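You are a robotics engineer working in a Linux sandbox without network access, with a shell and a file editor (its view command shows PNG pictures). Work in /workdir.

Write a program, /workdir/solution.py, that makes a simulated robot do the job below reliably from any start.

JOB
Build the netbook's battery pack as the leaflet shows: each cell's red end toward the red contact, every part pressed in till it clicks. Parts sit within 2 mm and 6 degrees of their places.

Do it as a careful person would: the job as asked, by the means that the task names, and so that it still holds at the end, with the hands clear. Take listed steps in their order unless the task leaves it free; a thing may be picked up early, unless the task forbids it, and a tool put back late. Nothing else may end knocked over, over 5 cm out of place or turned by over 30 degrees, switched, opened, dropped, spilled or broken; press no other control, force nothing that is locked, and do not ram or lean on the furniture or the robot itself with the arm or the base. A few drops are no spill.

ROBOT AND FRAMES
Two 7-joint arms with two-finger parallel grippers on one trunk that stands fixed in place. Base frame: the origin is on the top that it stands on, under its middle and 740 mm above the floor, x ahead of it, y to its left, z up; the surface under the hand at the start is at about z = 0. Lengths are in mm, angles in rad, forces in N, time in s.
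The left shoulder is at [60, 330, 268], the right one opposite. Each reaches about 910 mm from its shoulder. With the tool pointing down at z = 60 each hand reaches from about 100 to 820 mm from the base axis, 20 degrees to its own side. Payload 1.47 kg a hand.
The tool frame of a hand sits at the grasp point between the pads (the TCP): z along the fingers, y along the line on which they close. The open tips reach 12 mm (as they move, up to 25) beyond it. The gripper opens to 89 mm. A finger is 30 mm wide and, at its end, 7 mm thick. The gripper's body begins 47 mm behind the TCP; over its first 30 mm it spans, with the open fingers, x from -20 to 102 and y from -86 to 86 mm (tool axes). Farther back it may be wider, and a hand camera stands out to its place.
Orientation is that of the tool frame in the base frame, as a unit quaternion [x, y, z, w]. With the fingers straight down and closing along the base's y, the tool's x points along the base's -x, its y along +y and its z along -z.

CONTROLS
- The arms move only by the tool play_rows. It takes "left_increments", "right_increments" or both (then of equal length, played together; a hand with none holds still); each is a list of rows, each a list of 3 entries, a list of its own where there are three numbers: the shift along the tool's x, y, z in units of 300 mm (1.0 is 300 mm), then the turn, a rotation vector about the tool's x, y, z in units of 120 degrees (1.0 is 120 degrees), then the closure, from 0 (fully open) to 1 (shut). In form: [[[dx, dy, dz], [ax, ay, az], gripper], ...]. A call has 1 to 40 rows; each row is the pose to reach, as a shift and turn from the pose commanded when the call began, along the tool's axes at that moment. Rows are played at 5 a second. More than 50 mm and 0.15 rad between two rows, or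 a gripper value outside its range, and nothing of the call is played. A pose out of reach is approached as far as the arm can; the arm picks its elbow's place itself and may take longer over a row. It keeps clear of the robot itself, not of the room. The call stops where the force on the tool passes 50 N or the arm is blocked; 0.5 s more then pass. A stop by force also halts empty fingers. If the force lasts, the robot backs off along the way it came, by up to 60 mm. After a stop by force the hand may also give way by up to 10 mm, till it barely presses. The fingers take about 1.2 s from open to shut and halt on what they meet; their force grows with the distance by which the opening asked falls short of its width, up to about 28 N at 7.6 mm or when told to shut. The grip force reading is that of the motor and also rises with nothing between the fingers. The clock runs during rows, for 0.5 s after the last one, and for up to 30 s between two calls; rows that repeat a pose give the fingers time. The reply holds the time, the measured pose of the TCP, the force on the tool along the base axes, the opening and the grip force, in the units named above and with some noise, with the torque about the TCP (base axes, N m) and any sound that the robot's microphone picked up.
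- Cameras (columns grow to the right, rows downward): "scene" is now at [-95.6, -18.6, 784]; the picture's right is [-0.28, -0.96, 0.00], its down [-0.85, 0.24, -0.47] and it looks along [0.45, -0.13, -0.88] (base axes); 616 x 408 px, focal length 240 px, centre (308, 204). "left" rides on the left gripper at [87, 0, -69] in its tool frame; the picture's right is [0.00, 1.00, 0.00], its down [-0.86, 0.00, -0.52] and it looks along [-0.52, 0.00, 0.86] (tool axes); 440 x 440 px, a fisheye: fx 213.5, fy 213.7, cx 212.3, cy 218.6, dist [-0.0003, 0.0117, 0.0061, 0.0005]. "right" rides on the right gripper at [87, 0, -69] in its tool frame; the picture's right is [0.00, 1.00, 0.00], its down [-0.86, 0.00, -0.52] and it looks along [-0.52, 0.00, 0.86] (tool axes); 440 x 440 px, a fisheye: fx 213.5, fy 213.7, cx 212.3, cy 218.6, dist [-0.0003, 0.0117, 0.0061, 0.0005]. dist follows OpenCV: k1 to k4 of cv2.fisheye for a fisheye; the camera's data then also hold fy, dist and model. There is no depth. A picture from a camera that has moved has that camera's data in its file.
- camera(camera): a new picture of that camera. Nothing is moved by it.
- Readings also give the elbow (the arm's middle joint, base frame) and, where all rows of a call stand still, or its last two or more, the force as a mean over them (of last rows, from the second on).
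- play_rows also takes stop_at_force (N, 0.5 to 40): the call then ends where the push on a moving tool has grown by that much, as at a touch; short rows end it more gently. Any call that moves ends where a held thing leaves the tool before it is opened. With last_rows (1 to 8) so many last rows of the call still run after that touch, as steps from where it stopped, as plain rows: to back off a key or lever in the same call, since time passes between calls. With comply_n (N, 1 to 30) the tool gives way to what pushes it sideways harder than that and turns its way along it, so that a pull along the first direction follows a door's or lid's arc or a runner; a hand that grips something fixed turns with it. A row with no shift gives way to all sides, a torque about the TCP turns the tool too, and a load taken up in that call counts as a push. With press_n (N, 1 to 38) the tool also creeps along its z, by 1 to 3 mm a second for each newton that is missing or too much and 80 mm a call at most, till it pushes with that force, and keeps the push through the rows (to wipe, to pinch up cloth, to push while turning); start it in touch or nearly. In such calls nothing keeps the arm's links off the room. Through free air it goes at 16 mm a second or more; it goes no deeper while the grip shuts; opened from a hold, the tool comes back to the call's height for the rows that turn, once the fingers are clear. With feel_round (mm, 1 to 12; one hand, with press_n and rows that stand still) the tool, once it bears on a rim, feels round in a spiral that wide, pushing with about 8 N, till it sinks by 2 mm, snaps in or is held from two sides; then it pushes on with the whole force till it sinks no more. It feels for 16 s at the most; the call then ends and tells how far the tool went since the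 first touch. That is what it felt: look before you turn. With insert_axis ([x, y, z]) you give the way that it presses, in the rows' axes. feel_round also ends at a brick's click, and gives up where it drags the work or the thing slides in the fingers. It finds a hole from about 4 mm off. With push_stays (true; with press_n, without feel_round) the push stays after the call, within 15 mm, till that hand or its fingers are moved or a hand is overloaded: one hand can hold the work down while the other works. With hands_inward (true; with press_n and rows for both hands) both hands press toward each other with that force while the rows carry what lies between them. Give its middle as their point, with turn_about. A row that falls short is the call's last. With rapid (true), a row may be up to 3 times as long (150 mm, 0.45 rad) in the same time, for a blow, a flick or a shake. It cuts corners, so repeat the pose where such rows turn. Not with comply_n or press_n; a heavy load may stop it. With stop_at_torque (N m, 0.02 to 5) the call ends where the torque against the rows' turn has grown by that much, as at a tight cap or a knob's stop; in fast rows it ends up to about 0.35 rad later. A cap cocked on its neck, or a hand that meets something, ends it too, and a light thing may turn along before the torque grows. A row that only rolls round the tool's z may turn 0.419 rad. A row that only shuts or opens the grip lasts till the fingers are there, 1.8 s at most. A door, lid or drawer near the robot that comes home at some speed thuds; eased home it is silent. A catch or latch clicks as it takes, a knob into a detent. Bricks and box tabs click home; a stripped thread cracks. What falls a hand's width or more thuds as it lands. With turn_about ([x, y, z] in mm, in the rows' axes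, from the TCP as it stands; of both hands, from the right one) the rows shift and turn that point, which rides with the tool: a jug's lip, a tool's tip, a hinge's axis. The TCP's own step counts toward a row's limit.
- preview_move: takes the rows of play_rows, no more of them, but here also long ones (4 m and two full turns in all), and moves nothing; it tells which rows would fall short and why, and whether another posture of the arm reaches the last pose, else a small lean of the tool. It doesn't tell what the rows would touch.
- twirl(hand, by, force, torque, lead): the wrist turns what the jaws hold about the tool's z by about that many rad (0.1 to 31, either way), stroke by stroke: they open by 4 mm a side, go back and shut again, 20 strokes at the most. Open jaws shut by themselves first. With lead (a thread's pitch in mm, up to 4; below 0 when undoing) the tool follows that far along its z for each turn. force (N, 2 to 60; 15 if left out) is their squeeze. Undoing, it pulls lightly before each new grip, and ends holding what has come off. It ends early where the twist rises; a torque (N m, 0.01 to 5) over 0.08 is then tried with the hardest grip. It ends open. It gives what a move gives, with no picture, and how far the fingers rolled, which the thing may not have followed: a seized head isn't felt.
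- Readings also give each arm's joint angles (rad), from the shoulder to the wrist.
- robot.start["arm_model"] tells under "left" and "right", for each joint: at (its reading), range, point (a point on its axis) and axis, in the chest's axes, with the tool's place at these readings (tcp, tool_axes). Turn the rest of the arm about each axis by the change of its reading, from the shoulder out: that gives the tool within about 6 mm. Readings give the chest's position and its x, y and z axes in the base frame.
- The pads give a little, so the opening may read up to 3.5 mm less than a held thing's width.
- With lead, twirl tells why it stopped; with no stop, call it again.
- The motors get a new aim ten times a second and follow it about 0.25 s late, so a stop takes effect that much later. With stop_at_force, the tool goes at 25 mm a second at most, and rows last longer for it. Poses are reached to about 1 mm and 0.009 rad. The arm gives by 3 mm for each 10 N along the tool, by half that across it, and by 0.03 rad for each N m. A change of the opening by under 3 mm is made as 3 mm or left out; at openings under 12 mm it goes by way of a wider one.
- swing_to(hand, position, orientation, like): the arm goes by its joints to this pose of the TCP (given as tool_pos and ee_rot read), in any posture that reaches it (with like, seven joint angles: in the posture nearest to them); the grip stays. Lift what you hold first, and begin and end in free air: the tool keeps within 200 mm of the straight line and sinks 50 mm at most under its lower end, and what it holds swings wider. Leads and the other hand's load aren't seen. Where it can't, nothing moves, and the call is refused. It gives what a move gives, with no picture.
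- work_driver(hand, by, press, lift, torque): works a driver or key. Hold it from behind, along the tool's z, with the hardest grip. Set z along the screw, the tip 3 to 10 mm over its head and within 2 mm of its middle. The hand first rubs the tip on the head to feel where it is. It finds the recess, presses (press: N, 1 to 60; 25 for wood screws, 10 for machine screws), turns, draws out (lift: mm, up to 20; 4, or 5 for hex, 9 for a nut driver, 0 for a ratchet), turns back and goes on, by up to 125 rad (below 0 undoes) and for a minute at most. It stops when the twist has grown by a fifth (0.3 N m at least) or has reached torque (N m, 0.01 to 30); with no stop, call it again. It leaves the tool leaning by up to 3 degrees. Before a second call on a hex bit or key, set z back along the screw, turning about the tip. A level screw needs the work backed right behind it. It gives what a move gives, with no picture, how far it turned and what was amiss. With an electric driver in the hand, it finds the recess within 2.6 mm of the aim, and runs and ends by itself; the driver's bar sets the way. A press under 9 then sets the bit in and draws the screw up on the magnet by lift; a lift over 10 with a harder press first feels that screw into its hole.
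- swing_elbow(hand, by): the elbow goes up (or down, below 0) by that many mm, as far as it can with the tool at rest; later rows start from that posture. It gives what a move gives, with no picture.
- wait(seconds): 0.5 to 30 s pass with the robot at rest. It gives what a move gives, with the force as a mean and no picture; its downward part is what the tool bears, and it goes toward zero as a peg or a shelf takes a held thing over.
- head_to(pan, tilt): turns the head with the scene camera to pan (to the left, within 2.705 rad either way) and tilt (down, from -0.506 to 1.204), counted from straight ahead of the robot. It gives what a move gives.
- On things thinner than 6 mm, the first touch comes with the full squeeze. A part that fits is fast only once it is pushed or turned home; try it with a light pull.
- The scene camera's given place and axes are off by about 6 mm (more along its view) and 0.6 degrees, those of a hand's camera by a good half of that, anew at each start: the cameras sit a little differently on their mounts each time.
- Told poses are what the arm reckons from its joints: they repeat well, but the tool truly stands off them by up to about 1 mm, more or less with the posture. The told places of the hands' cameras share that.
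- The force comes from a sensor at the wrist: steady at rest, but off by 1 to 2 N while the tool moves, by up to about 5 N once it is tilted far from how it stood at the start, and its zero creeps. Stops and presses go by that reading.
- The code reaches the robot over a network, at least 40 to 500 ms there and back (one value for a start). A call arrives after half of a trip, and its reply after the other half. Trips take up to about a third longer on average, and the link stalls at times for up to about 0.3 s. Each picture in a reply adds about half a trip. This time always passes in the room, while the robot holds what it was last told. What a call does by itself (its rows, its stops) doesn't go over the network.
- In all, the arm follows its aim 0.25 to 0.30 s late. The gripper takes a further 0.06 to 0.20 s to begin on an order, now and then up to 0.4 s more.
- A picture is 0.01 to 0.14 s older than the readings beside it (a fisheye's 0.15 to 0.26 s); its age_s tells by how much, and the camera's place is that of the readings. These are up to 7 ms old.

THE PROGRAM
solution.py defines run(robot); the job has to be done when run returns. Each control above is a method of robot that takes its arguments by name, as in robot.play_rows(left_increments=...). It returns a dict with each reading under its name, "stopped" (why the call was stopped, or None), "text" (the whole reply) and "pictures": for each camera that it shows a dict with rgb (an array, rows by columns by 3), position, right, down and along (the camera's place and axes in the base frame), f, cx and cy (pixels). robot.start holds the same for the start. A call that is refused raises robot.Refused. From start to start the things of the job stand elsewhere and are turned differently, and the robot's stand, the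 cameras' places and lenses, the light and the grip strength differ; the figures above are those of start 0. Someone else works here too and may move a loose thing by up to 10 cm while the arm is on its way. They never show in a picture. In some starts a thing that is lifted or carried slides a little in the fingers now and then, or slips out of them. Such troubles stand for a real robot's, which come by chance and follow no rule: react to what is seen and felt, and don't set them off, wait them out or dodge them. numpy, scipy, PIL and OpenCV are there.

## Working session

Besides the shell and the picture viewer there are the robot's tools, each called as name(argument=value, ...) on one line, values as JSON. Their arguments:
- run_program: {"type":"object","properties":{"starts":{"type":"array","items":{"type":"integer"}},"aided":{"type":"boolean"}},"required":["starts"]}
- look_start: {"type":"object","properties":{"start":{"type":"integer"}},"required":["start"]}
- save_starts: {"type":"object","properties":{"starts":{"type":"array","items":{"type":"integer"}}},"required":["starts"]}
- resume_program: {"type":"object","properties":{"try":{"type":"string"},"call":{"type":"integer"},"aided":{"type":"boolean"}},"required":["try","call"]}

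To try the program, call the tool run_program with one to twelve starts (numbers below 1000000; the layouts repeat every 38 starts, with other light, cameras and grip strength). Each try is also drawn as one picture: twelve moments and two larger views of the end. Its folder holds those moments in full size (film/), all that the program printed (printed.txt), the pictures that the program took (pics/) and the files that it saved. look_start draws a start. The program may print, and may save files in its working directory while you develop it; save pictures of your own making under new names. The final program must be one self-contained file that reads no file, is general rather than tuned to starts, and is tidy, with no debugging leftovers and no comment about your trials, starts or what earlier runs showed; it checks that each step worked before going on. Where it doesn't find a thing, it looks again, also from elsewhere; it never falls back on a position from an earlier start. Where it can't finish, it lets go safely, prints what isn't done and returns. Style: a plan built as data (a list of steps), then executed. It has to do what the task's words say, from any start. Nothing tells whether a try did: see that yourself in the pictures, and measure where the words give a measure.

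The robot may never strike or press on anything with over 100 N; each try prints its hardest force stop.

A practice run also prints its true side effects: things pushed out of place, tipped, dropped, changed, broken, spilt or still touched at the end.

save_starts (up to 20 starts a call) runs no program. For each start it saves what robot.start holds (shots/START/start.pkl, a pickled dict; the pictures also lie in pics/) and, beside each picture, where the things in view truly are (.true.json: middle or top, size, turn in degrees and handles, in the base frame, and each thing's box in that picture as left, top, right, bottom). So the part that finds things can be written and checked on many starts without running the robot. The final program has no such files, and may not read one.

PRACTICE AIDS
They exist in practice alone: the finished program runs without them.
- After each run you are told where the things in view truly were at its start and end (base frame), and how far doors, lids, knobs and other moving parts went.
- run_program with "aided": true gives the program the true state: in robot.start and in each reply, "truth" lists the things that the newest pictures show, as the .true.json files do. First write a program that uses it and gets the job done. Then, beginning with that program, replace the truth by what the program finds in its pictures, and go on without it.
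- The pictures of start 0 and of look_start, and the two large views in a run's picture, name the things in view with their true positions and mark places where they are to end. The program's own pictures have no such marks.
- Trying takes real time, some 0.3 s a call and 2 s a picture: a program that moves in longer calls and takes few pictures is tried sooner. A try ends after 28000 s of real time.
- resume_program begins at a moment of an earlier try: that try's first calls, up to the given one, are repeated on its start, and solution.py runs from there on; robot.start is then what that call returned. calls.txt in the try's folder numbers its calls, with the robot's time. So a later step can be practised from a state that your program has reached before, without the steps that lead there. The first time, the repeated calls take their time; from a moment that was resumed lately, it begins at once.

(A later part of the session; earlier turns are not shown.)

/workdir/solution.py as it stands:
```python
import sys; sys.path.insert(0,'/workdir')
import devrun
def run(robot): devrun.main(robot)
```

run_program(starts=[244,249,252,238,220,224,250,239], aided=true)

```text
start 244: the program ran to its end; ended at 1275 s after 756 calls; force stops 0; side effects: none; picture: runs/047_start244/film.png
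truly, at the start (base frame, mm): black contact middle [280.0, 113.0, 15.0], turned -6.0 degrees; link contact middle [352.0, 146.0, 15.0], turned -95.0 degrees; link contact middle [351.0, 345.0, 11.0], turned 90.0 degrees; red contact middle [294.0, 277.0, 15.0], turned -140.0 degrees; lithium cell middle [406.0, -221.0, 21.0], turned 126.0 degrees; lithium cell middle [271.0, -417.0, 21.0], turned 161.0 degrees; lithium cell middle [310.0, -182.0, 21.0], turned 18.0 degrees; lithium cell middle [406.0, -337.0, 21.0], turned 77.0 degrees; lithium cell middle [112.0, -114.0, 15.0], turned -26.0 degrees; lithium cell middle [162.0, -145.0, 21.0], turned 179.0 degrees; protection board middle [258.0, 331.0, 15.0], turned 173.0 degrees; blade connector middle [141.0, 263.0, 15.0], turned 25.0 degrees; battery lid middle [390.0, -45.0, 19.0], turned -90.0 degrees; battery leaflet middle [560.0, -30.0, 133.0], turned -90.0 degrees; battery shell middle [280.0, -45.0, 23.0], turned -90.0 degrees; green work board middle [290.0, -45.0, 10.0], turned -90.0 degrees
truly, at the end (base frame, mm): black contact middle [286.0, 62.0, 24.0], turned -90.0 degrees; link contact middle [286.0, -9.0, 24.0], turned 90.0 degrees; link contact middle [286.0, -81.0, 24.0], turned -90.0 degrees; red contact middle [286.0, -152.0, 24.0], turned 89.0 degrees; lithium cell middle [275.0, -45.0, 23.0], turned -90.0 degrees; lithium cell middle [297.0, -45.0, 23.0], turned -90.0 degrees; lithium cell middle [275.0, -116.0, 23.0], turned -90.0 degrees; lithium cell middle [275.0, 27.0, 23.0], turned -90.0 degrees; lithium cell middle [297.0, -116.0, 23.0], turned -90.0 degrees; lithium cell middle [297.0, 27.0, 23.0], turned -90.0 degrees; battery lid middle [280.0, -45.0, 29.0], turned -90.0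 degrees
protection board: pressed in
blade connector: pressed in
black contact: pressed in
red contact: pressed in
left link: pressed in
right link: the yellow contact slipped out of the left hand
right link: pressed in
left back cell: pressed in
middle back cell: pressed in
right back cell: pressed in
left front cell: pressed in
middle front cell: the cell slipped out of the right hand
middle front cell: pressed in
right front cell: pressed in
lid: pressed in

start 249: the program ran to its end; ended at 3256 s after 1589 calls; force stops 0; side effects: none; picture: runs/047_start249/film.png
truly, at the start (base frame, mm): black contact middle [302.0, 126.0, 15.0], turned 29.0 degrees; link contact middle [464.0, 142.0, 15.0], turned 46.0 degrees; link contact middle [489.0, 316.0, 15.0], turned -28.0 degrees; red contact middle [407.0, 296.0, 15.0], turned 77.0 degrees; lithium cell middle [424.0, -240.0, 26.0], turned -90.0 degrees; lithium cell middle [639.0, -411.0, 9.0], turned -91.0 degrees; lithium cell middle [383.0, -214.0, 21.0], turned -65.0 degrees; lithium cell middle [461.0, -320.0, 21.0], turned 107.0 degrees; lithium cell middle [162.0, 7.0, 15.0], turned -166.0 degrees; lithium cell middle [230.0, -325.0, 21.0], turned 174.0 degrees; protection board middle [329.0, 310.0, 15.0], turned -34.0 degrees; blade connector middle [248.0, -37.0, 15.0], turned -5.0 degrees; battery lid middle [440.0, -45.0, 19.0], turned -90.0 degrees; battery leaflet middle [613.0, -29.0, 133.0], turned -90.0 degrees; battery shell middle [330.0, -45.0, 23.0], turned -90.0 degrees; green work board middle [340.0, -45.0, 10.0], turned -90.0 degrees
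truly, at the end (base frame, mm): black contact middle [336.0, 62.0, 24.0], turned -90.0 degrees; link contact middle [336.0, -81.0, 24.0], turned 90.0 degrees; link contact middle [336.0, -10.0, 24.0], turned -90.0 degrees; red contact middle [336.0, -153.0, 24.0], turned 90.0 degrees; lithium cell middle [325.0, -45.0, 23.0], turned -90.0 degrees; lithium cell middle [325.0, -117.0, 23.0], turned -90.0 degrees; lithium cell middle [325.0, 26.0, 23.0], turned -90.0 degrees; lithium cell middle [347.0, -45.0, 23.0], turned -90.0 degrees; lithium cell middle [347.0, -117.0, 23.0], turned -90.0 degrees; lithium cell middle [347.0, 26.0, 23.0], turned -90.0 degrees; battery lid middle [330.0, -45.0, 29.0], turned -90.0 degrees
protection board: pressed in
blade connector: pressed in
black contact: pressed in
red contact: pressed in
left link: pressed in
right link: pressed in
left back cell: pressed in
middle back cell: pressed in
right back cell: pressed in
left front cell: pressed in
middle front cell: pressed in
right front cell: the fingers missed the cell
right front cell: the cell is no longer where it was
right front cell: the cell is no longer where it was
right front cell: no cell is to be seen
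right front cell: the cell is no longer where it was
right front cell: the cell is no longer where it was
right front cell: no cell is to be seen
right front cell: the cell is no longer where it was
right front cell: the cell is no longer where it was
right front cell: the cell is no longer where it was
right front cell: no cell is to be seen
right front cell: the cell is no longer where it was
right front cell: the cell is no longer where it was
right front cell: no cell is to be seen
right front cell: the cell is no longer where it was
right front cell: no cell is to be seen
right front cell: no cell is to be seen
right front cell: no cell is to be seen
right front cell: the cell is no longer where it was
right front cell: no cell is to be seen
right front cell: no cell is to be seen
right front cell: the cell is no longer where it was
right front cell: no cell is to be seen
right front cell: the cell is no longer where it was
right front cell: the fingers missed the cell
right front cell: no cell is to be seen
right front cell: pressed in
lid: pressed in

start 252: the program ran to its end; ended at 1276 s after 764 calls; force stops 0; side effects: none; picture: runs/047_start252/film.png
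truly, at the start (base frame, mm): black contact middle [365.0, 205.0, 15.0], turned -52.0 degrees; link contact middle [471.0, 234.0, 15.0], turned -154.0 degrees; link contact middle [469.0, 337.0, 15.0], turned 133.0 degrees; red contact middle [293.0, 356.0, 15.0], turned -82.0 degrees; lithium cell middle [387.0, -77.0, 21.0], turned 89.0 degrees; lithium cell middle [425.0, -294.0, 21.0], turned 32.0 degrees; lithium cell middle [310.0, -161.0, 21.0], turned 87.0 degrees; lithium cell middle [456.0, -193.0, 21.0], turned 65.0 degrees; lithium cell middle [165.0, -144.0, 16.0], turned 18.0 degrees; lithium cell middle [245.0, -33.0, 21.0], turned 135.0 degrees; protection board middle [413.0, 303.0, 15.0], turned 167.0 degrees; blade connector middle [176.0, 78.0, 10.0], turned 160.0 degrees; battery lid middle [440.0, 55.0, 19.0], turned -90.0 degrees; battery shell middle [330.0, 55.0, 23.0], turned -90.0 degrees; green work board middle [340.0, 55.0, 10.0], turned -90.0 degrees; battery leaflet middle [610.0, 57.0, 133.0], turned -89.0 degrees
truly, at the end (base frame, mm): battery lid middle [331.0, 55.0, 29.0], turned -90.0 degrees
protection board: pressed in
blade connector: the left hand cannot get there
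blade connector: the left hand cannot get there
blade connector: the left hand cannot get there
blade connector: pressed in
black contact: pressed in
red contact: pressed in
left link: pressed in
right link: pressed in
left back cell: pressed in
middle back cell: pressed in
right back cell: pressed in
left front cell: pressed in
middle front cell: pressed in
right front cell: pressed in
lid: pressed in

start 238: the program ran to its end; ended at 1381 s after 745 calls; force stops 0; side effects: none; picture: runs/047_start238/film.png
truly, at the start (base frame, mm): black contact middle [291.0, 65.0, 15.0], turned -118.0 degrees; link contact middle [420.0, 53.0, 15.0], turned -61.0 degrees; link contact middle [415.0, 301.0, 10.0], turned 88.0 degrees; red contact middle [350.0, 247.0, 15.0], turned 103.0 degrees; lithium cell middle [374.0, -290.0, 26.0], turned -90.0 degrees; lithium cell middle [345.0, -405.0, 21.0], turned 86.0 degrees; lithium cell middle [299.0, -290.0, 26.0], turned -90.0 degrees; lithium cell middle [426.0, -356.0, 21.0], turned -4.0 degrees; lithium cell middle [167.0, -327.0, 21.0], turned -83.0 degrees; lithium cell middle [188.0, -205.0, 21.0], turned -65.0 degrees; protection board middle [283.0, 287.0, 15.0], turned 111.0 degrees; blade connector middle [200.0, 189.0, 15.0], turned 86.0 degrees; battery lid middle [390.0, -95.0, 19.0], turned -90.0 degrees; battery leaflet middle [557.0, -91.0, 133.0], turned -89.0 degrees; battery shell middle [280.0, -95.0, 23.0], turned -90.0 degrees; green work board middle [290.0, -95.0, 10.0], turned -90.0 degrees
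truly, at the end (base frame, mm): black contact middle [285.0, 12.0, 24.0], turned -90.0 degrees; link contact middle [285.0, -131.0, 24.0], turned -90.0 degrees; link contact middle [285.0, -59.0, 24.0], turned 90.0 degrees; red contact middle [286.0, -202.0, 24.0], turned 90.0 degrees; lithium cell middle [296.0, -24.0, 23.0], turned -90.0 degrees; lithium cell middle [297.0, -95.0, 23.0], turned -90.0 degrees; lithium cell middle [297.0, -167.0, 23.0], turned -90.0 degrees; lithium cell middle [274.0, -167.0, 23.0], turned -90.0 degrees; battery lid middle [280.0, -95.0, 29.0], turned -90.0 degrees
protection board: pressed in
blade connector: pressed in
black contact: pressed in
red contact: pressed in
left link: the left arm was stopped: stopped (left hand): the arm was blocked (forearm on something outside); the commanded pose is now the measured one
left link: pressed in
right link: the yellow contact leaves the other hand no room
right link: pressed in
left back cell: pressed in
middle back cell: pressed in
right back cell: pressed in
left front cell: pressed in
middle front cell: pressed in
right front cell: pressed in
lid: pressed in

start 220: the program ran to its end; ended at 1343 s after 721 calls; force stops 0; side effects: none; picture: runs/047_start220/film.png
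truly, at the start (base frame, mm): black contact middle [380.0, 99.0, 15.0], turned -56.0 degrees; link contact middle [462.0, 107.0, 15.0], turned -82.0 degrees; link contact middle [456.0, 296.0, 15.0], turned 90.0 degrees; red contact middle [333.0, 318.0, 15.0], turned 52.0 degrees; lithium cell middle [457.0, -253.0, 21.0], turned 63.0 degrees; lithium cell middle [469.0, -420.0, 21.0], turned 95.0 degrees; lithium cell middle [397.0, -223.0, 21.0], turned 107.0 degrees; lithium cell middle [296.0, -350.0, 21.0], turned 84.0 degrees; lithium cell middle [265.0, -106.0, 21.0], turned -97.0 degrees; lithium cell middle [164.0, -293.0, 9.0], turned -104.0 degrees; protection board middle [325.0, 200.0, 25.0], turned -90.0 degrees; blade connector middle [201.0, -62.0, 15.0], turned -55.0 degrees; battery lid middle [440.0, -45.0, 19.0], turned -90.0 degrees; battery shell middle [330.0, -45.0, 23.0], turned -90.0 degrees; green work board middle [340.0, -45.0, 10.0], turned -90.0 degrees; battery leaflet middle [607.0, -40.0, 133.0], turned -89.0 degrees
truly, at the end (base frame, mm): black contact middle [336.0, 62.0, 24.0], turned -90.0 degrees; link contact middle [336.0, -81.0, 24.0], turned 91.0 degrees; link contact middle [336.0, -9.0, 24.0], turned 90.0 degrees; red contact middle [336.0, -152.0, 24.0], turned 90.0 degrees; lithium cell middle [347.0, -116.0, 23.0], turned -90.0 degrees; lithium cell middle [347.0, 27.0, 23.0], turned -90.0 degrees; lithium cell middle [325.0, 27.0, 23.0], turned -90.0 degrees; lithium cell middle [325.0, -45.0, 23.0], turned -90.0 degrees; lithium cell middle [347.0, -45.0, 23.0], turned -91.0 degrees; lithium cell middle [325.0, -116.0, 23.0], turned -90.0 degrees; battery lid middle [330.0, -45.0, 29.0], turned -90.0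 degrees
protection board: pressed in
blade connector: pressed in
black contact: pressed in
red contact: pressed in
left link: pressed in
right link: pressed in
left back cell: pressed in
middle back cell: pressed in
right back cell: pressed in
left front cell: pressed in
middle front cell: the cell slipped out of the right hand
middle front cell: pressed in
right front cell: the cell slipped out of the left hand
right front cell: pressed in
lid: pressed in

start 224: the program ran to its end; ended at 1870 s after 925 calls; force stops 1, the hardest at 50 N; side effects: none; picture: runs/047_start224/film.png
truly, at the start (base frame, mm): black contact middle [355.0, 82.0, 15.0], turned -166.0 degrees; link contact middle [394.0, 45.0, 15.0], turned 100.0 degrees; link contact middle [315.0, 265.0, 15.0], turned -93.0 degrees; red contact middle [296.0, 226.0, 15.0], turned -103.0 degrees; lithium cell middle [417.0, -221.0, 21.0], turned 0.0 degrees; lithium cell middle [481.0, -422.0, 21.0], turned 161.0 degrees; lithium cell middle [349.0, -290.0, 26.0], turned -90.0 degrees; lithium cell middle [316.0, -446.0, 21.0], turned 94.0 degrees; lithium cell middle [174.0, -154.0, 17.0], turned 166.0 degrees; lithium cell middle [158.0, -310.0, 9.0], turned 117.0 degrees; protection board middle [414.0, 291.0, 14.0], turned 88.0 degrees; blade connector middle [177.0, -22.0, 10.0], turned 156.0 degrees; battery lid middle [440.0, -95.0, 19.0], turned -90.0 degrees; battery shell middle [330.0, -95.0, 23.0], turned -90.0 degrees; battery leaflet middle [612.0, -64.0, 133.0], turned -91.0 degrees; green work board middle [340.0, -95.0, 10.0], turned -90.0 degrees
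truly, at the end (base frame, mm): black contact middle [336.0, 12.0, 24.0], turned -90.0 degrees; link contact middle [336.0, -131.0, 24.0], turned 90.0 degrees; link contact middle [336.0, -59.0, 24.0], turned -90.0 degrees; red contact middle [336.0, -202.0, 24.0], turned -89.0 degrees; lithium cell middle [325.0, -95.0, 23.0], turned -90.0 degrees; lithium cell middle [347.0, -23.0, 23.0], turned -90.0 degrees; lithium cell middle [347.0, -166.0, 23.0], turned -90.0 degrees; lithium cell middle [347.0, -95.0, 23.0], turned -90.0 degrees; lithium cell middle [325.0, -23.0, 23.0], turned -90.0 degrees; lithium cell middle [325.0, -166.0, 23.0], turned -90.0 degrees; battery lid middle [330.0, -95.0, 29.0], turned -90.0 degrees
protection board: pressed in
blade connector: pressed in
black contact: pressed in
red contact: pressed in
left link: pressed in
right link: pressed in
left back cell: pressed in
middle back cell: pressed in
right back cell: pressed in
left front cell: pressed in
middle front cell: pressed in
right front cell: the fingers missed the cell
right front cell: the right hand cannot get there
right front cell: the right hand cannot get there
right front cell: the right hand cannot get there
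right front cell: the fingers cannot get at the cell
right front cell: the fingers missed the cell
right front cell: the right hand cannot get there
right front cell: the right hand cannot get there
right front cell: pressed in
lid: pressed in

start 250: the program ran to its end; ended at 1349 s after 785 calls; force stops 0; side effects: none; picture: runs/047_start250/film.png
truly, at the start (base frame, mm): black contact middle [296.0, 15.0, 15.0], turned -108.0 degrees; link contact middle [437.0, -44.0, 15.0], turned 8.0 degrees; link contact middle [454.0, 160.0, 3.0], turned 135.0 degrees; red contact middle [390.0, 218.0, 15.0], turned -87.0 degrees; lithium cell middle [376.0, -321.0, 26.0], turned -92.0 degrees; lithium cell middle [241.0, -385.0, 21.0], turned -157.0 degrees; lithium cell middle [346.0, -341.0, 21.0], turned 111.0 degrees; lithium cell middle [320.0, -521.0, 21.0], turned 130.0 degrees; lithium cell middle [158.0, -138.0, 21.0], turned 2.0 degrees; lithium cell middle [179.0, -484.0, 21.0], turned -29.0 degrees; protection board middle [260.0, 195.0, 15.0], turned -35.0 degrees; blade connector middle [116.0, 127.0, 3.0], turned 56.0 degrees; battery lid middle [359.0, -139.0, 19.0], turned -88.0 degrees; battery leaflet middle [555.0, -145.0, 133.0], turned -90.0 degrees; battery shell middle [280.0, -145.0, 23.0], turned -90.0 degrees; green work board middle [290.0, -145.0, 10.0], turned -90.0 degrees
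truly, at the end (base frame, mm): black contact middle [285.0, -38.0, 24.0], turned -89.0 degrees; link contact middle [285.0, -109.0, 24.0], turned 90.0 degrees; link contact middle [286.0, -181.0, 24.0], turned -90.0 degrees; red contact middle [286.0, -252.0, 24.0], turned -90.0 degrees; lithium cell middle [274.0, -145.0, 23.0], turned -90.0 degrees; lithium cell middle [274.0, -73.0, 23.0], turned -90.0 degrees; lithium cell middle [274.0, -216.0, 23.0], turned -90.0 degrees; lithium cell middle [296.0, -73.0, 23.0], turned -90.0 degrees; lithium cell middle [297.0, -216.0, 23.0], turned -90.0 degrees; lithium cell middle [297.0, -145.0, 23.0], turned -90.0 degrees; battery lid middle [280.0, -145.0, 29.0], turned -90.0 degrees; battery leaflet middle [555.0, -145.0, 133.0], turned -90.0 degrees; battery shell middle [280.0, -145.0, 23.0], turned -90.0 degrees
protection board: pressed in
blade connector: pressed in
black contact: the black contact has been moved
black contact: pressed in
red contact: pressed in
left link: pressed in
right link: pressed in
left back cell: pressed in
middle back cell: pressed in
right back cell: pressed in
left front cell: pressed in
middle front cell: the cell did not click
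middle front cell: pressed in
right front cell: pressed in
lid: pressed in

start 239: the program ran to its end; ended at 1431 s after 784 calls; force stops 0; side effects: none; picture: runs/047_start239/film.png
truly, at the start (base frame, mm): black contact middle [488.0, 50.0, 15.0], turned 2.0 degrees; link contact middle [466.0, 169.0, 15.0], turned -118.0 degrees; link contact middle [361.0, 308.0, 15.0], turned 57.0 degrees; red contact middle [354.0, 356.0, 15.0], turned 146.0 degrees; lithium cell middle [424.0, -190.0, 26.0], turned -90.0 degrees; lithium cell middle [450.0, -340.0, 21.0], turned -88.0 degrees; lithium cell middle [349.0, -190.0, 26.0], turned -90.0 degrees; lithium cell middle [373.0, -344.0, 21.0], turned 87.0 degrees; lithium cell middle [171.0, -107.0, 16.0], turned -160.0 degrees; lithium cell middle [260.0, -235.0, 21.0], turned -40.0 degrees; protection board middle [495.0, 354.0, 14.0], turned 173.0 degrees; blade connector middle [244.0, 362.0, 15.0], turned -24.0 degrees; battery lid middle [440.0, 5.0, 19.0], turned -90.0 degrees; battery shell middle [330.0, 5.0, 23.0], turned -90.0 degrees; green work board middle [340.0, 5.0, 10.0], turned -90.0 degrees; battery leaflet middle [609.0, 2.0, 133.0], turned -91.0 degrees
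truly, at the end (base frame, mm): battery lid middle [330.0, 5.0, 29.0], turned -90.0 degrees
protection board: pressed in
blade connector: pressed in
black contact: pressed in
red contact: pressed in
left link: pressed in
right link: pressed in
left back cell: the cell slipped out of the right hand
left back cell: pressed in
middle back cell: the cell slipped out of the right hand
middle back cell: pressed in
right back cell: pressed in
left front cell: pressed in
middle front cell: the cell slipped out of the right hand
middle front cell: pressed in
right front cell: pressed in
lid: pressed in
```

```bash
cd /workdir; ls; md5sum final_045.py pack.py solution.py; wc -l src/*; cat build.sh
```

```text
__pycache__
b1.py
b2.py
build.sh
c1.py
c10.py
c11.py
c12.py
c13.py
c2.py
c3.py
c4.py
c5.py
c6.py
c7.py
c8.py
c9.py
cal0.pkl
cal1.pkl
calib0.py
calib1.py
d1.py
data.py
dev.py
devrun.py
e1.py
e2.py
e3.py
ed.py
f1.py
f2.py
f3.py
f4.py
fake.py
final_045.py
fit0.py
g1.py
g2.py
g3.py
g4.py
g5.py
g6.py
g7.py
g8.py
g9.py
i1.py
i2.py
i3.py
i4.py
i5.py
l1.py
l2.py
l3.py
lg.py
lib0.py
mos.py
o1.py
o2.py
o3.py
o4.py
o5.py
o6.py
o7.py
o8.py
o9.py
off.py
pack.py
pack_v1.py
pics
r1.py
r2.py
rp.py
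runs
s1.py
s10.py
s11.py
s12.py
s2.py
s3.py
s4.py
s5.py
s6.py
s7.py
s8.py
s9.py
sb.sh
shots
show.sh
show0.py
solution.py
src
src_v026
src_v031
src_v039
src_v042
src_v045
st1.py
st2.py
st3.py
start0
summ.py
sw.py
sw2.py
sw3.py
t1.py
t2.py
t3.py
tp.py
tr.py
v1.py
v2.py
v3.py
vd.py
vis0.py
wrap_plain.py
wrap_resume.py
050f525b973c7cbe614938d1d5c2e63e  final_045.py
0fc171d2840ffae169a6cb9d9f7f5b20  pack.py
954c5f3563f06d4765ed8e74774d2281  solution.py
  130 src/10_geometry.py
  149 src/20_things.py
  380 src/30_vision.py
  163 src/40_arm.py
  125 src/45_grips.py
  189 src/50_rig.py
  386 src/60_skills.py
   96 src/70_plan.py
 1618 total
#!/bin/bash
cd /workdir && python3 - <<'P'
import glob
open('pack.py','w').write('\n\n'.join(open(f).read().rstrip('\n')+'\n' for f in sorted(glob.glob('src/*.py'))))
P
```

```bash
cd /workdir; cat src/50_rig*
```

```text
# ------------------------------------------------------------------------ moving and looking

class Rig:
    """Both arms and their cameras, moved so that they keep clear of the bench and of each other."""

    def __init__(self, robot):
        self.robot, self.bench, self.dice = robot, Bench(), np.random.default_rng(0)
        self.clicks = 0     # heard since the part in question was picked up
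        self.barred = []    # the swings that the robot has refused, or made in its own way
        self.arms = [Arm(side, robot.start, self.call) for side in ('left', 'right')]

    def call(self, control, **arguments):
        try:
            reply = getattr(self.robot, control)(**arguments)
        except self.robot.Refused as refusal:
            raise Refusal(f'{control} was refused: {refusal}') from None
        self.clicks += sum('snap' in line for line in reply['text'].splitlines() if 'heard' in line)
        if 'left_tool_pos' in reply:
            for arm in self.arms:
                arm.read(reply)
        for arm in self.arms:
            if arm.load and (arm.width < 2 or f'{arm.side} hand): the held thing left' in (reply['stopped'] or '')):
                lost, part, arm.load = arm.load, arm.pose @ arm.held, None
                lost.doubtful = True
                lost.pose = frame(part[:3, 0], Z, (*part[:2, 3], self.bench.ground(place(part)) + lost.kind.size[2] / 2))
                self.bench.things.append(lost)
                raise Setback(f'the {lost.kind.name} slipped out of the {arm.side} hand')
        return reply

    def other(self, arm):
        return self.arms[arm is self.arms[0]]

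    def room(self, arm, joints, hand, obstacles):
        """How much room the arm has in these postures."""
        body = arm.body(joints, hand)
        return np.minimum(clearance(body[..., 1:, :, :], obstacles), clearance(body[..., 5:, :, :], body[..., :2, :, :]))

    def reachable(self, arm, targets, costs, hand, obstacles, margin):
        """Yields (cost, index, joints) for targets at which the arm has room, the cheap ones first."""
        order = np.argsort(costs, kind='stable')
        order = order[np.isfinite(costs[order])]
        for start in range(0, len(order), 200):
            some = order[start:start + 200]
            some = some[clearance(targets[some, None] @ hand, obstacles, margin) >= margin]
            if len(some):
                joints, awkward = arm.postures(targets[some])
                total = awkward + costs[some, None]
                for _ in range(40):
                    i, j = np.unravel_index(total.argmin(), total.shape)
                    if np.isinf(total[i, j]):
                        break
                    if self.room(arm, joints[i, j], hand, obstacles) >= margin:
                        yield total[i, j], some[i], joints[i, j]
                        total[i] = np.inf
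                    total[i, abs(joints[i] - joints[i, j]).max(-1) < 0.05] = np.inf

    def passable(self, arm, start, end, obstacles, margin):
        """Whether one swing leads from a posture to another; it may leave and enter tight places."""
        if any(abs(np.r_[start, end] - swing).max() < 0.25 for swing in self.barred):
            return False
        span = abs(end - start).max()
        share = np.linspace(0, 1, 3 + int(span / 0.03))
        room = self.room(arm, start + np.outer(share, end - start), arm.hand(), obstacles)
        needed = np.minimum(room[0] + 20 * span * share, room[-1] + 20 * span * (1 - share)) - 1.5
        return (room >= np.minimum(needed, margin)).all()

    def route(self, arm, goal, obstacles, detours=0):
        """Postures that lead to the goal with the fewest swings, or None; so many random `detours` are tried as well."""
        ends = np.array([arm.joints, goal])
        stops = [s for lift in ((0, 0, 25), (0, 0, 70), (-40, 0, 150), (0, 0, 280))
                 for s in arm.solve(pose(lift) @ arm.tcp(ends), ends)]
        stops += [*arm.solve(arm.tcp(ends) @ pose(-110 * Z), ends), *np.c_[ends[::-1, 0], ends[:, 1:]], PARKED]
        stops += [start + lift for start in (arm.joints, ends.mean(0), goal)
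                  for lift in ((0, -0.3, 0, -0.1, 0, 0, 0), (0, -0.6, 0, -0.5, 0, 0, 0))] + arm.trail[:-7:-1]
        stops += [*arm.joints + self.dice.normal(size=(detours, 7)) * np.linspace(0.1, 0.6, detours)[:, None]]
        margin = 4 if detours else 12
        stops = [s for s in stops if arm.allows(s) and self.room(arm, s, arm.hand(), obstacles) > margin - 3]
        stops.sort(key=lambda s: arm.tcp(s)[2, 3] if arm.load else 0)     # a load is carried low, in case it slips
        routes = [[arm.joints]]
        for route in routes:
            if self.passable(arm, route[-1], goal, obstacles, margin):
                return route[1:] + [goal]
            ways = [self.passable(arm, route[-1], stop, obstacles, margin) for stop in stops]
            routes += [route + [stop] for stop, way in zip(stops, ways) if way]
            stops = [stop for stop, way in zip(stops, ways) if not way]
        return None

    def travel(self, arm, joints, target, obstacles, detours=0):
        """Swings to a posture, if there is a way that the robot accepts."""
        for _ in range(5 if detours else 2):
            route = self.route(arm, joints, obstacles, detours)
            if not route:
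                return False
            for stop in route:
                swing = np.r_[arm.joints, stop]
                with suppress(Refusal):
                    for stage in arm.stages(arm.joints, stop):
                        arm.swing(stage, target if stage is joints else arm.tcp(stage))
                        if stage is joints:
                            return True
                        if abs(arm.joints - stage).max() > 0.3:
                            break
                    else:
                        continue
                self.barred.append(swing)
                break
        arm.shunned.append(joints)
        return False

    def obstacles(self, arm):
        return np.array([*self.bench.boxes(), *self.other(arm).boxes(), STRAYS])

    def go(self, arm, targets, costs, reserved=()):
        """Takes the arm to the best of the targets to which there is a way."""
        obstacles = np.array([*self.obstacles(arm), *reserved])
        options = itertools.islice(self.reachable(arm, targets, costs, arm.hand(), obstacles, 15), 15)
        return any(self.travel(arm, joints, targets[index], obstacles) for _, index, joints in options)

    def openings(self, arm, targets, costs, back, obstacles):
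        """Yields (cost, index, joints) for postures `back` mm before targets that the arm can then slide to."""
        for cost, index, joints in self.reachable(arm, targets, costs, PALM, obstacles, 4):
            joints = arm.solve(targets[index] @ pose(-back * Z), joints)
            if (not np.isnan(joints).any() and all(abs(joints - posture).max() > 0.1 for posture in arm.shunned)
                    and self.room(arm, joints, PALM, obstacles) > 4):
                yield cost, index, joints

    def approach(self, arm, targets, costs, back):
        """Takes the arm to `back` mm before the best of the targets; gives that target's index."""
        obstacles = self.obstacles(arm)
        for _, index, joints in itertools.islice(self.openings(arm, targets, costs, back, obstacles[:-1]), 60):
            if (self.room(arm, joints, arm.hand(), obstacles[:-1]) > 2
                    and self.travel(arm, joints, targets[index] @ pose(-back * Z), obstacles)):
                return index
        raise Setback(f'the {arm.side} hand cannot get there')

    def park(self, arm, posture=PARKED):
        """Takes the arm out of the way, after the other one if that hems it in."""
        def parked(one):
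            return (min(abs(one.joints - posture).max(), abs(one.joints - RAISED).max()) < 0.2
                    or any(self.travel(one, posture, one.tcp(posture), self.obstacles(one), detours) for detours in (0, 60)))

        if not (parked(arm) or parked(self.other(arm)) and parked(arm)):
            raise Setback(f'the {arm.side} arm cannot make way')

    def shoot(self, arm):
        self.call('wait', seconds=0.5)
        picture = self.call('camera', camera=arm.side)['pictures'][arm.side]
        cover = np.concatenate([arm.pose @ gripper(arm.width)[:-1], self.other(arm).body(
            self.other(arm).joints, gripper(self.other(arm).width))])
        return Shot(picture, arm.pose, arm.mount, cover)

    def look(self, arm, points, liking, cover, distances, reserved=()):
        """Takes a picture of the points from where `liking` (a cost for each direction to the camera) is best."""
        leans = [(0, 0)] + list(itertools.product((28, 55), range(0, 360, 45)))
        turns = np.array([spin(Z, way) @ spin(Y, lean) @ spin(Z, yaw - way) @ frame(X, -Z)
                          for lean, way in leans for yaw in range(0, 360, 30)])
        rays = unit(np.array([(x, y, 1) for x in (-0.45, 0, 0.45) for y in (0, -0.3, -0.65)]))
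        turn, ray, distance = (np.array(v) for v in zip(*itertools.product(turns, rays, distances)))
        back = -((turn @ arm.mount.pose)[:, :3, :3] @ ray[..., None])[..., 0]
        eyes = points.mean(0) + back * distance[:, None]
        targets = pose(eyes - place(turn @ arm.mount.pose)) @ turn
        turning = np.arccos(np.clip((np.einsum('nij,ij->n', turn[:, :3, :3], arm.pose[:3, :3]) - 1) / 2, -1, 1))
        costs = liking(back) + 2 * (1 + turn[:, 2, 2]) + 3 * (1 - ray[:, 2]) + distance / 60 + 0.3 * turning
        sight = unit((points - eyes[:, None]) @ (turn @ arm.mount.pose)[:, :3, :3])
        costs += 12 * (crosses(points, eyes[:, None], cover) | (sight[..., 2] < 0.55) | (sight[..., 1] > 0.15)).mean(-1)
        if not self.go(arm, targets, costs, reserved):
            raise Setback(f'the {arm.side} hand finds no place to look from')
        return self.shoot(arm)

    def survey(self, arm, slant):
        """Pictures of the arm's half of the bench, from above or, by `slant`, somewhat from one side."""
        shots = []
        for x, y in ((70, 340), (-150, 340), (-150, 110), (70, 110)):
            patch = dots((x - 100, x, x + 100), arm.sign * y + np.array([-120, 0, 120]), [BOARD_TOP]) + 15 * slant
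            with suppress(Setback):
                shots.append(self.look(arm, carry(self.bench.board, patch), lambda way: way @ (3 * slant - 20 * Z),
                                       self.bench.furniture(), (240, 290)))
        return shots

    def circle(self, arm):
        """Pictures of the shell, with the hand turned about its own axis from one to the next."""
        if not self.go(arm, self.bench.shell @ frame(X, -Z, (0, 0, 130))[None], np.zeros(1)):
            raise Setback(f'the {arm.side} hand does not reach the shell')
        shots, start, joints = [], arm.pose, arm.joints
        for wrist in (-2.1, 0, 2.1):
            turned = np.r_[joints[:6], wrist]
            if self.travel(arm, turned, start @ inv(arm.tcp(joints)) @ arm.tcp(turned), self.obstacles(arm)):
                shots.append(self.shoot(arm))
        return shots
```

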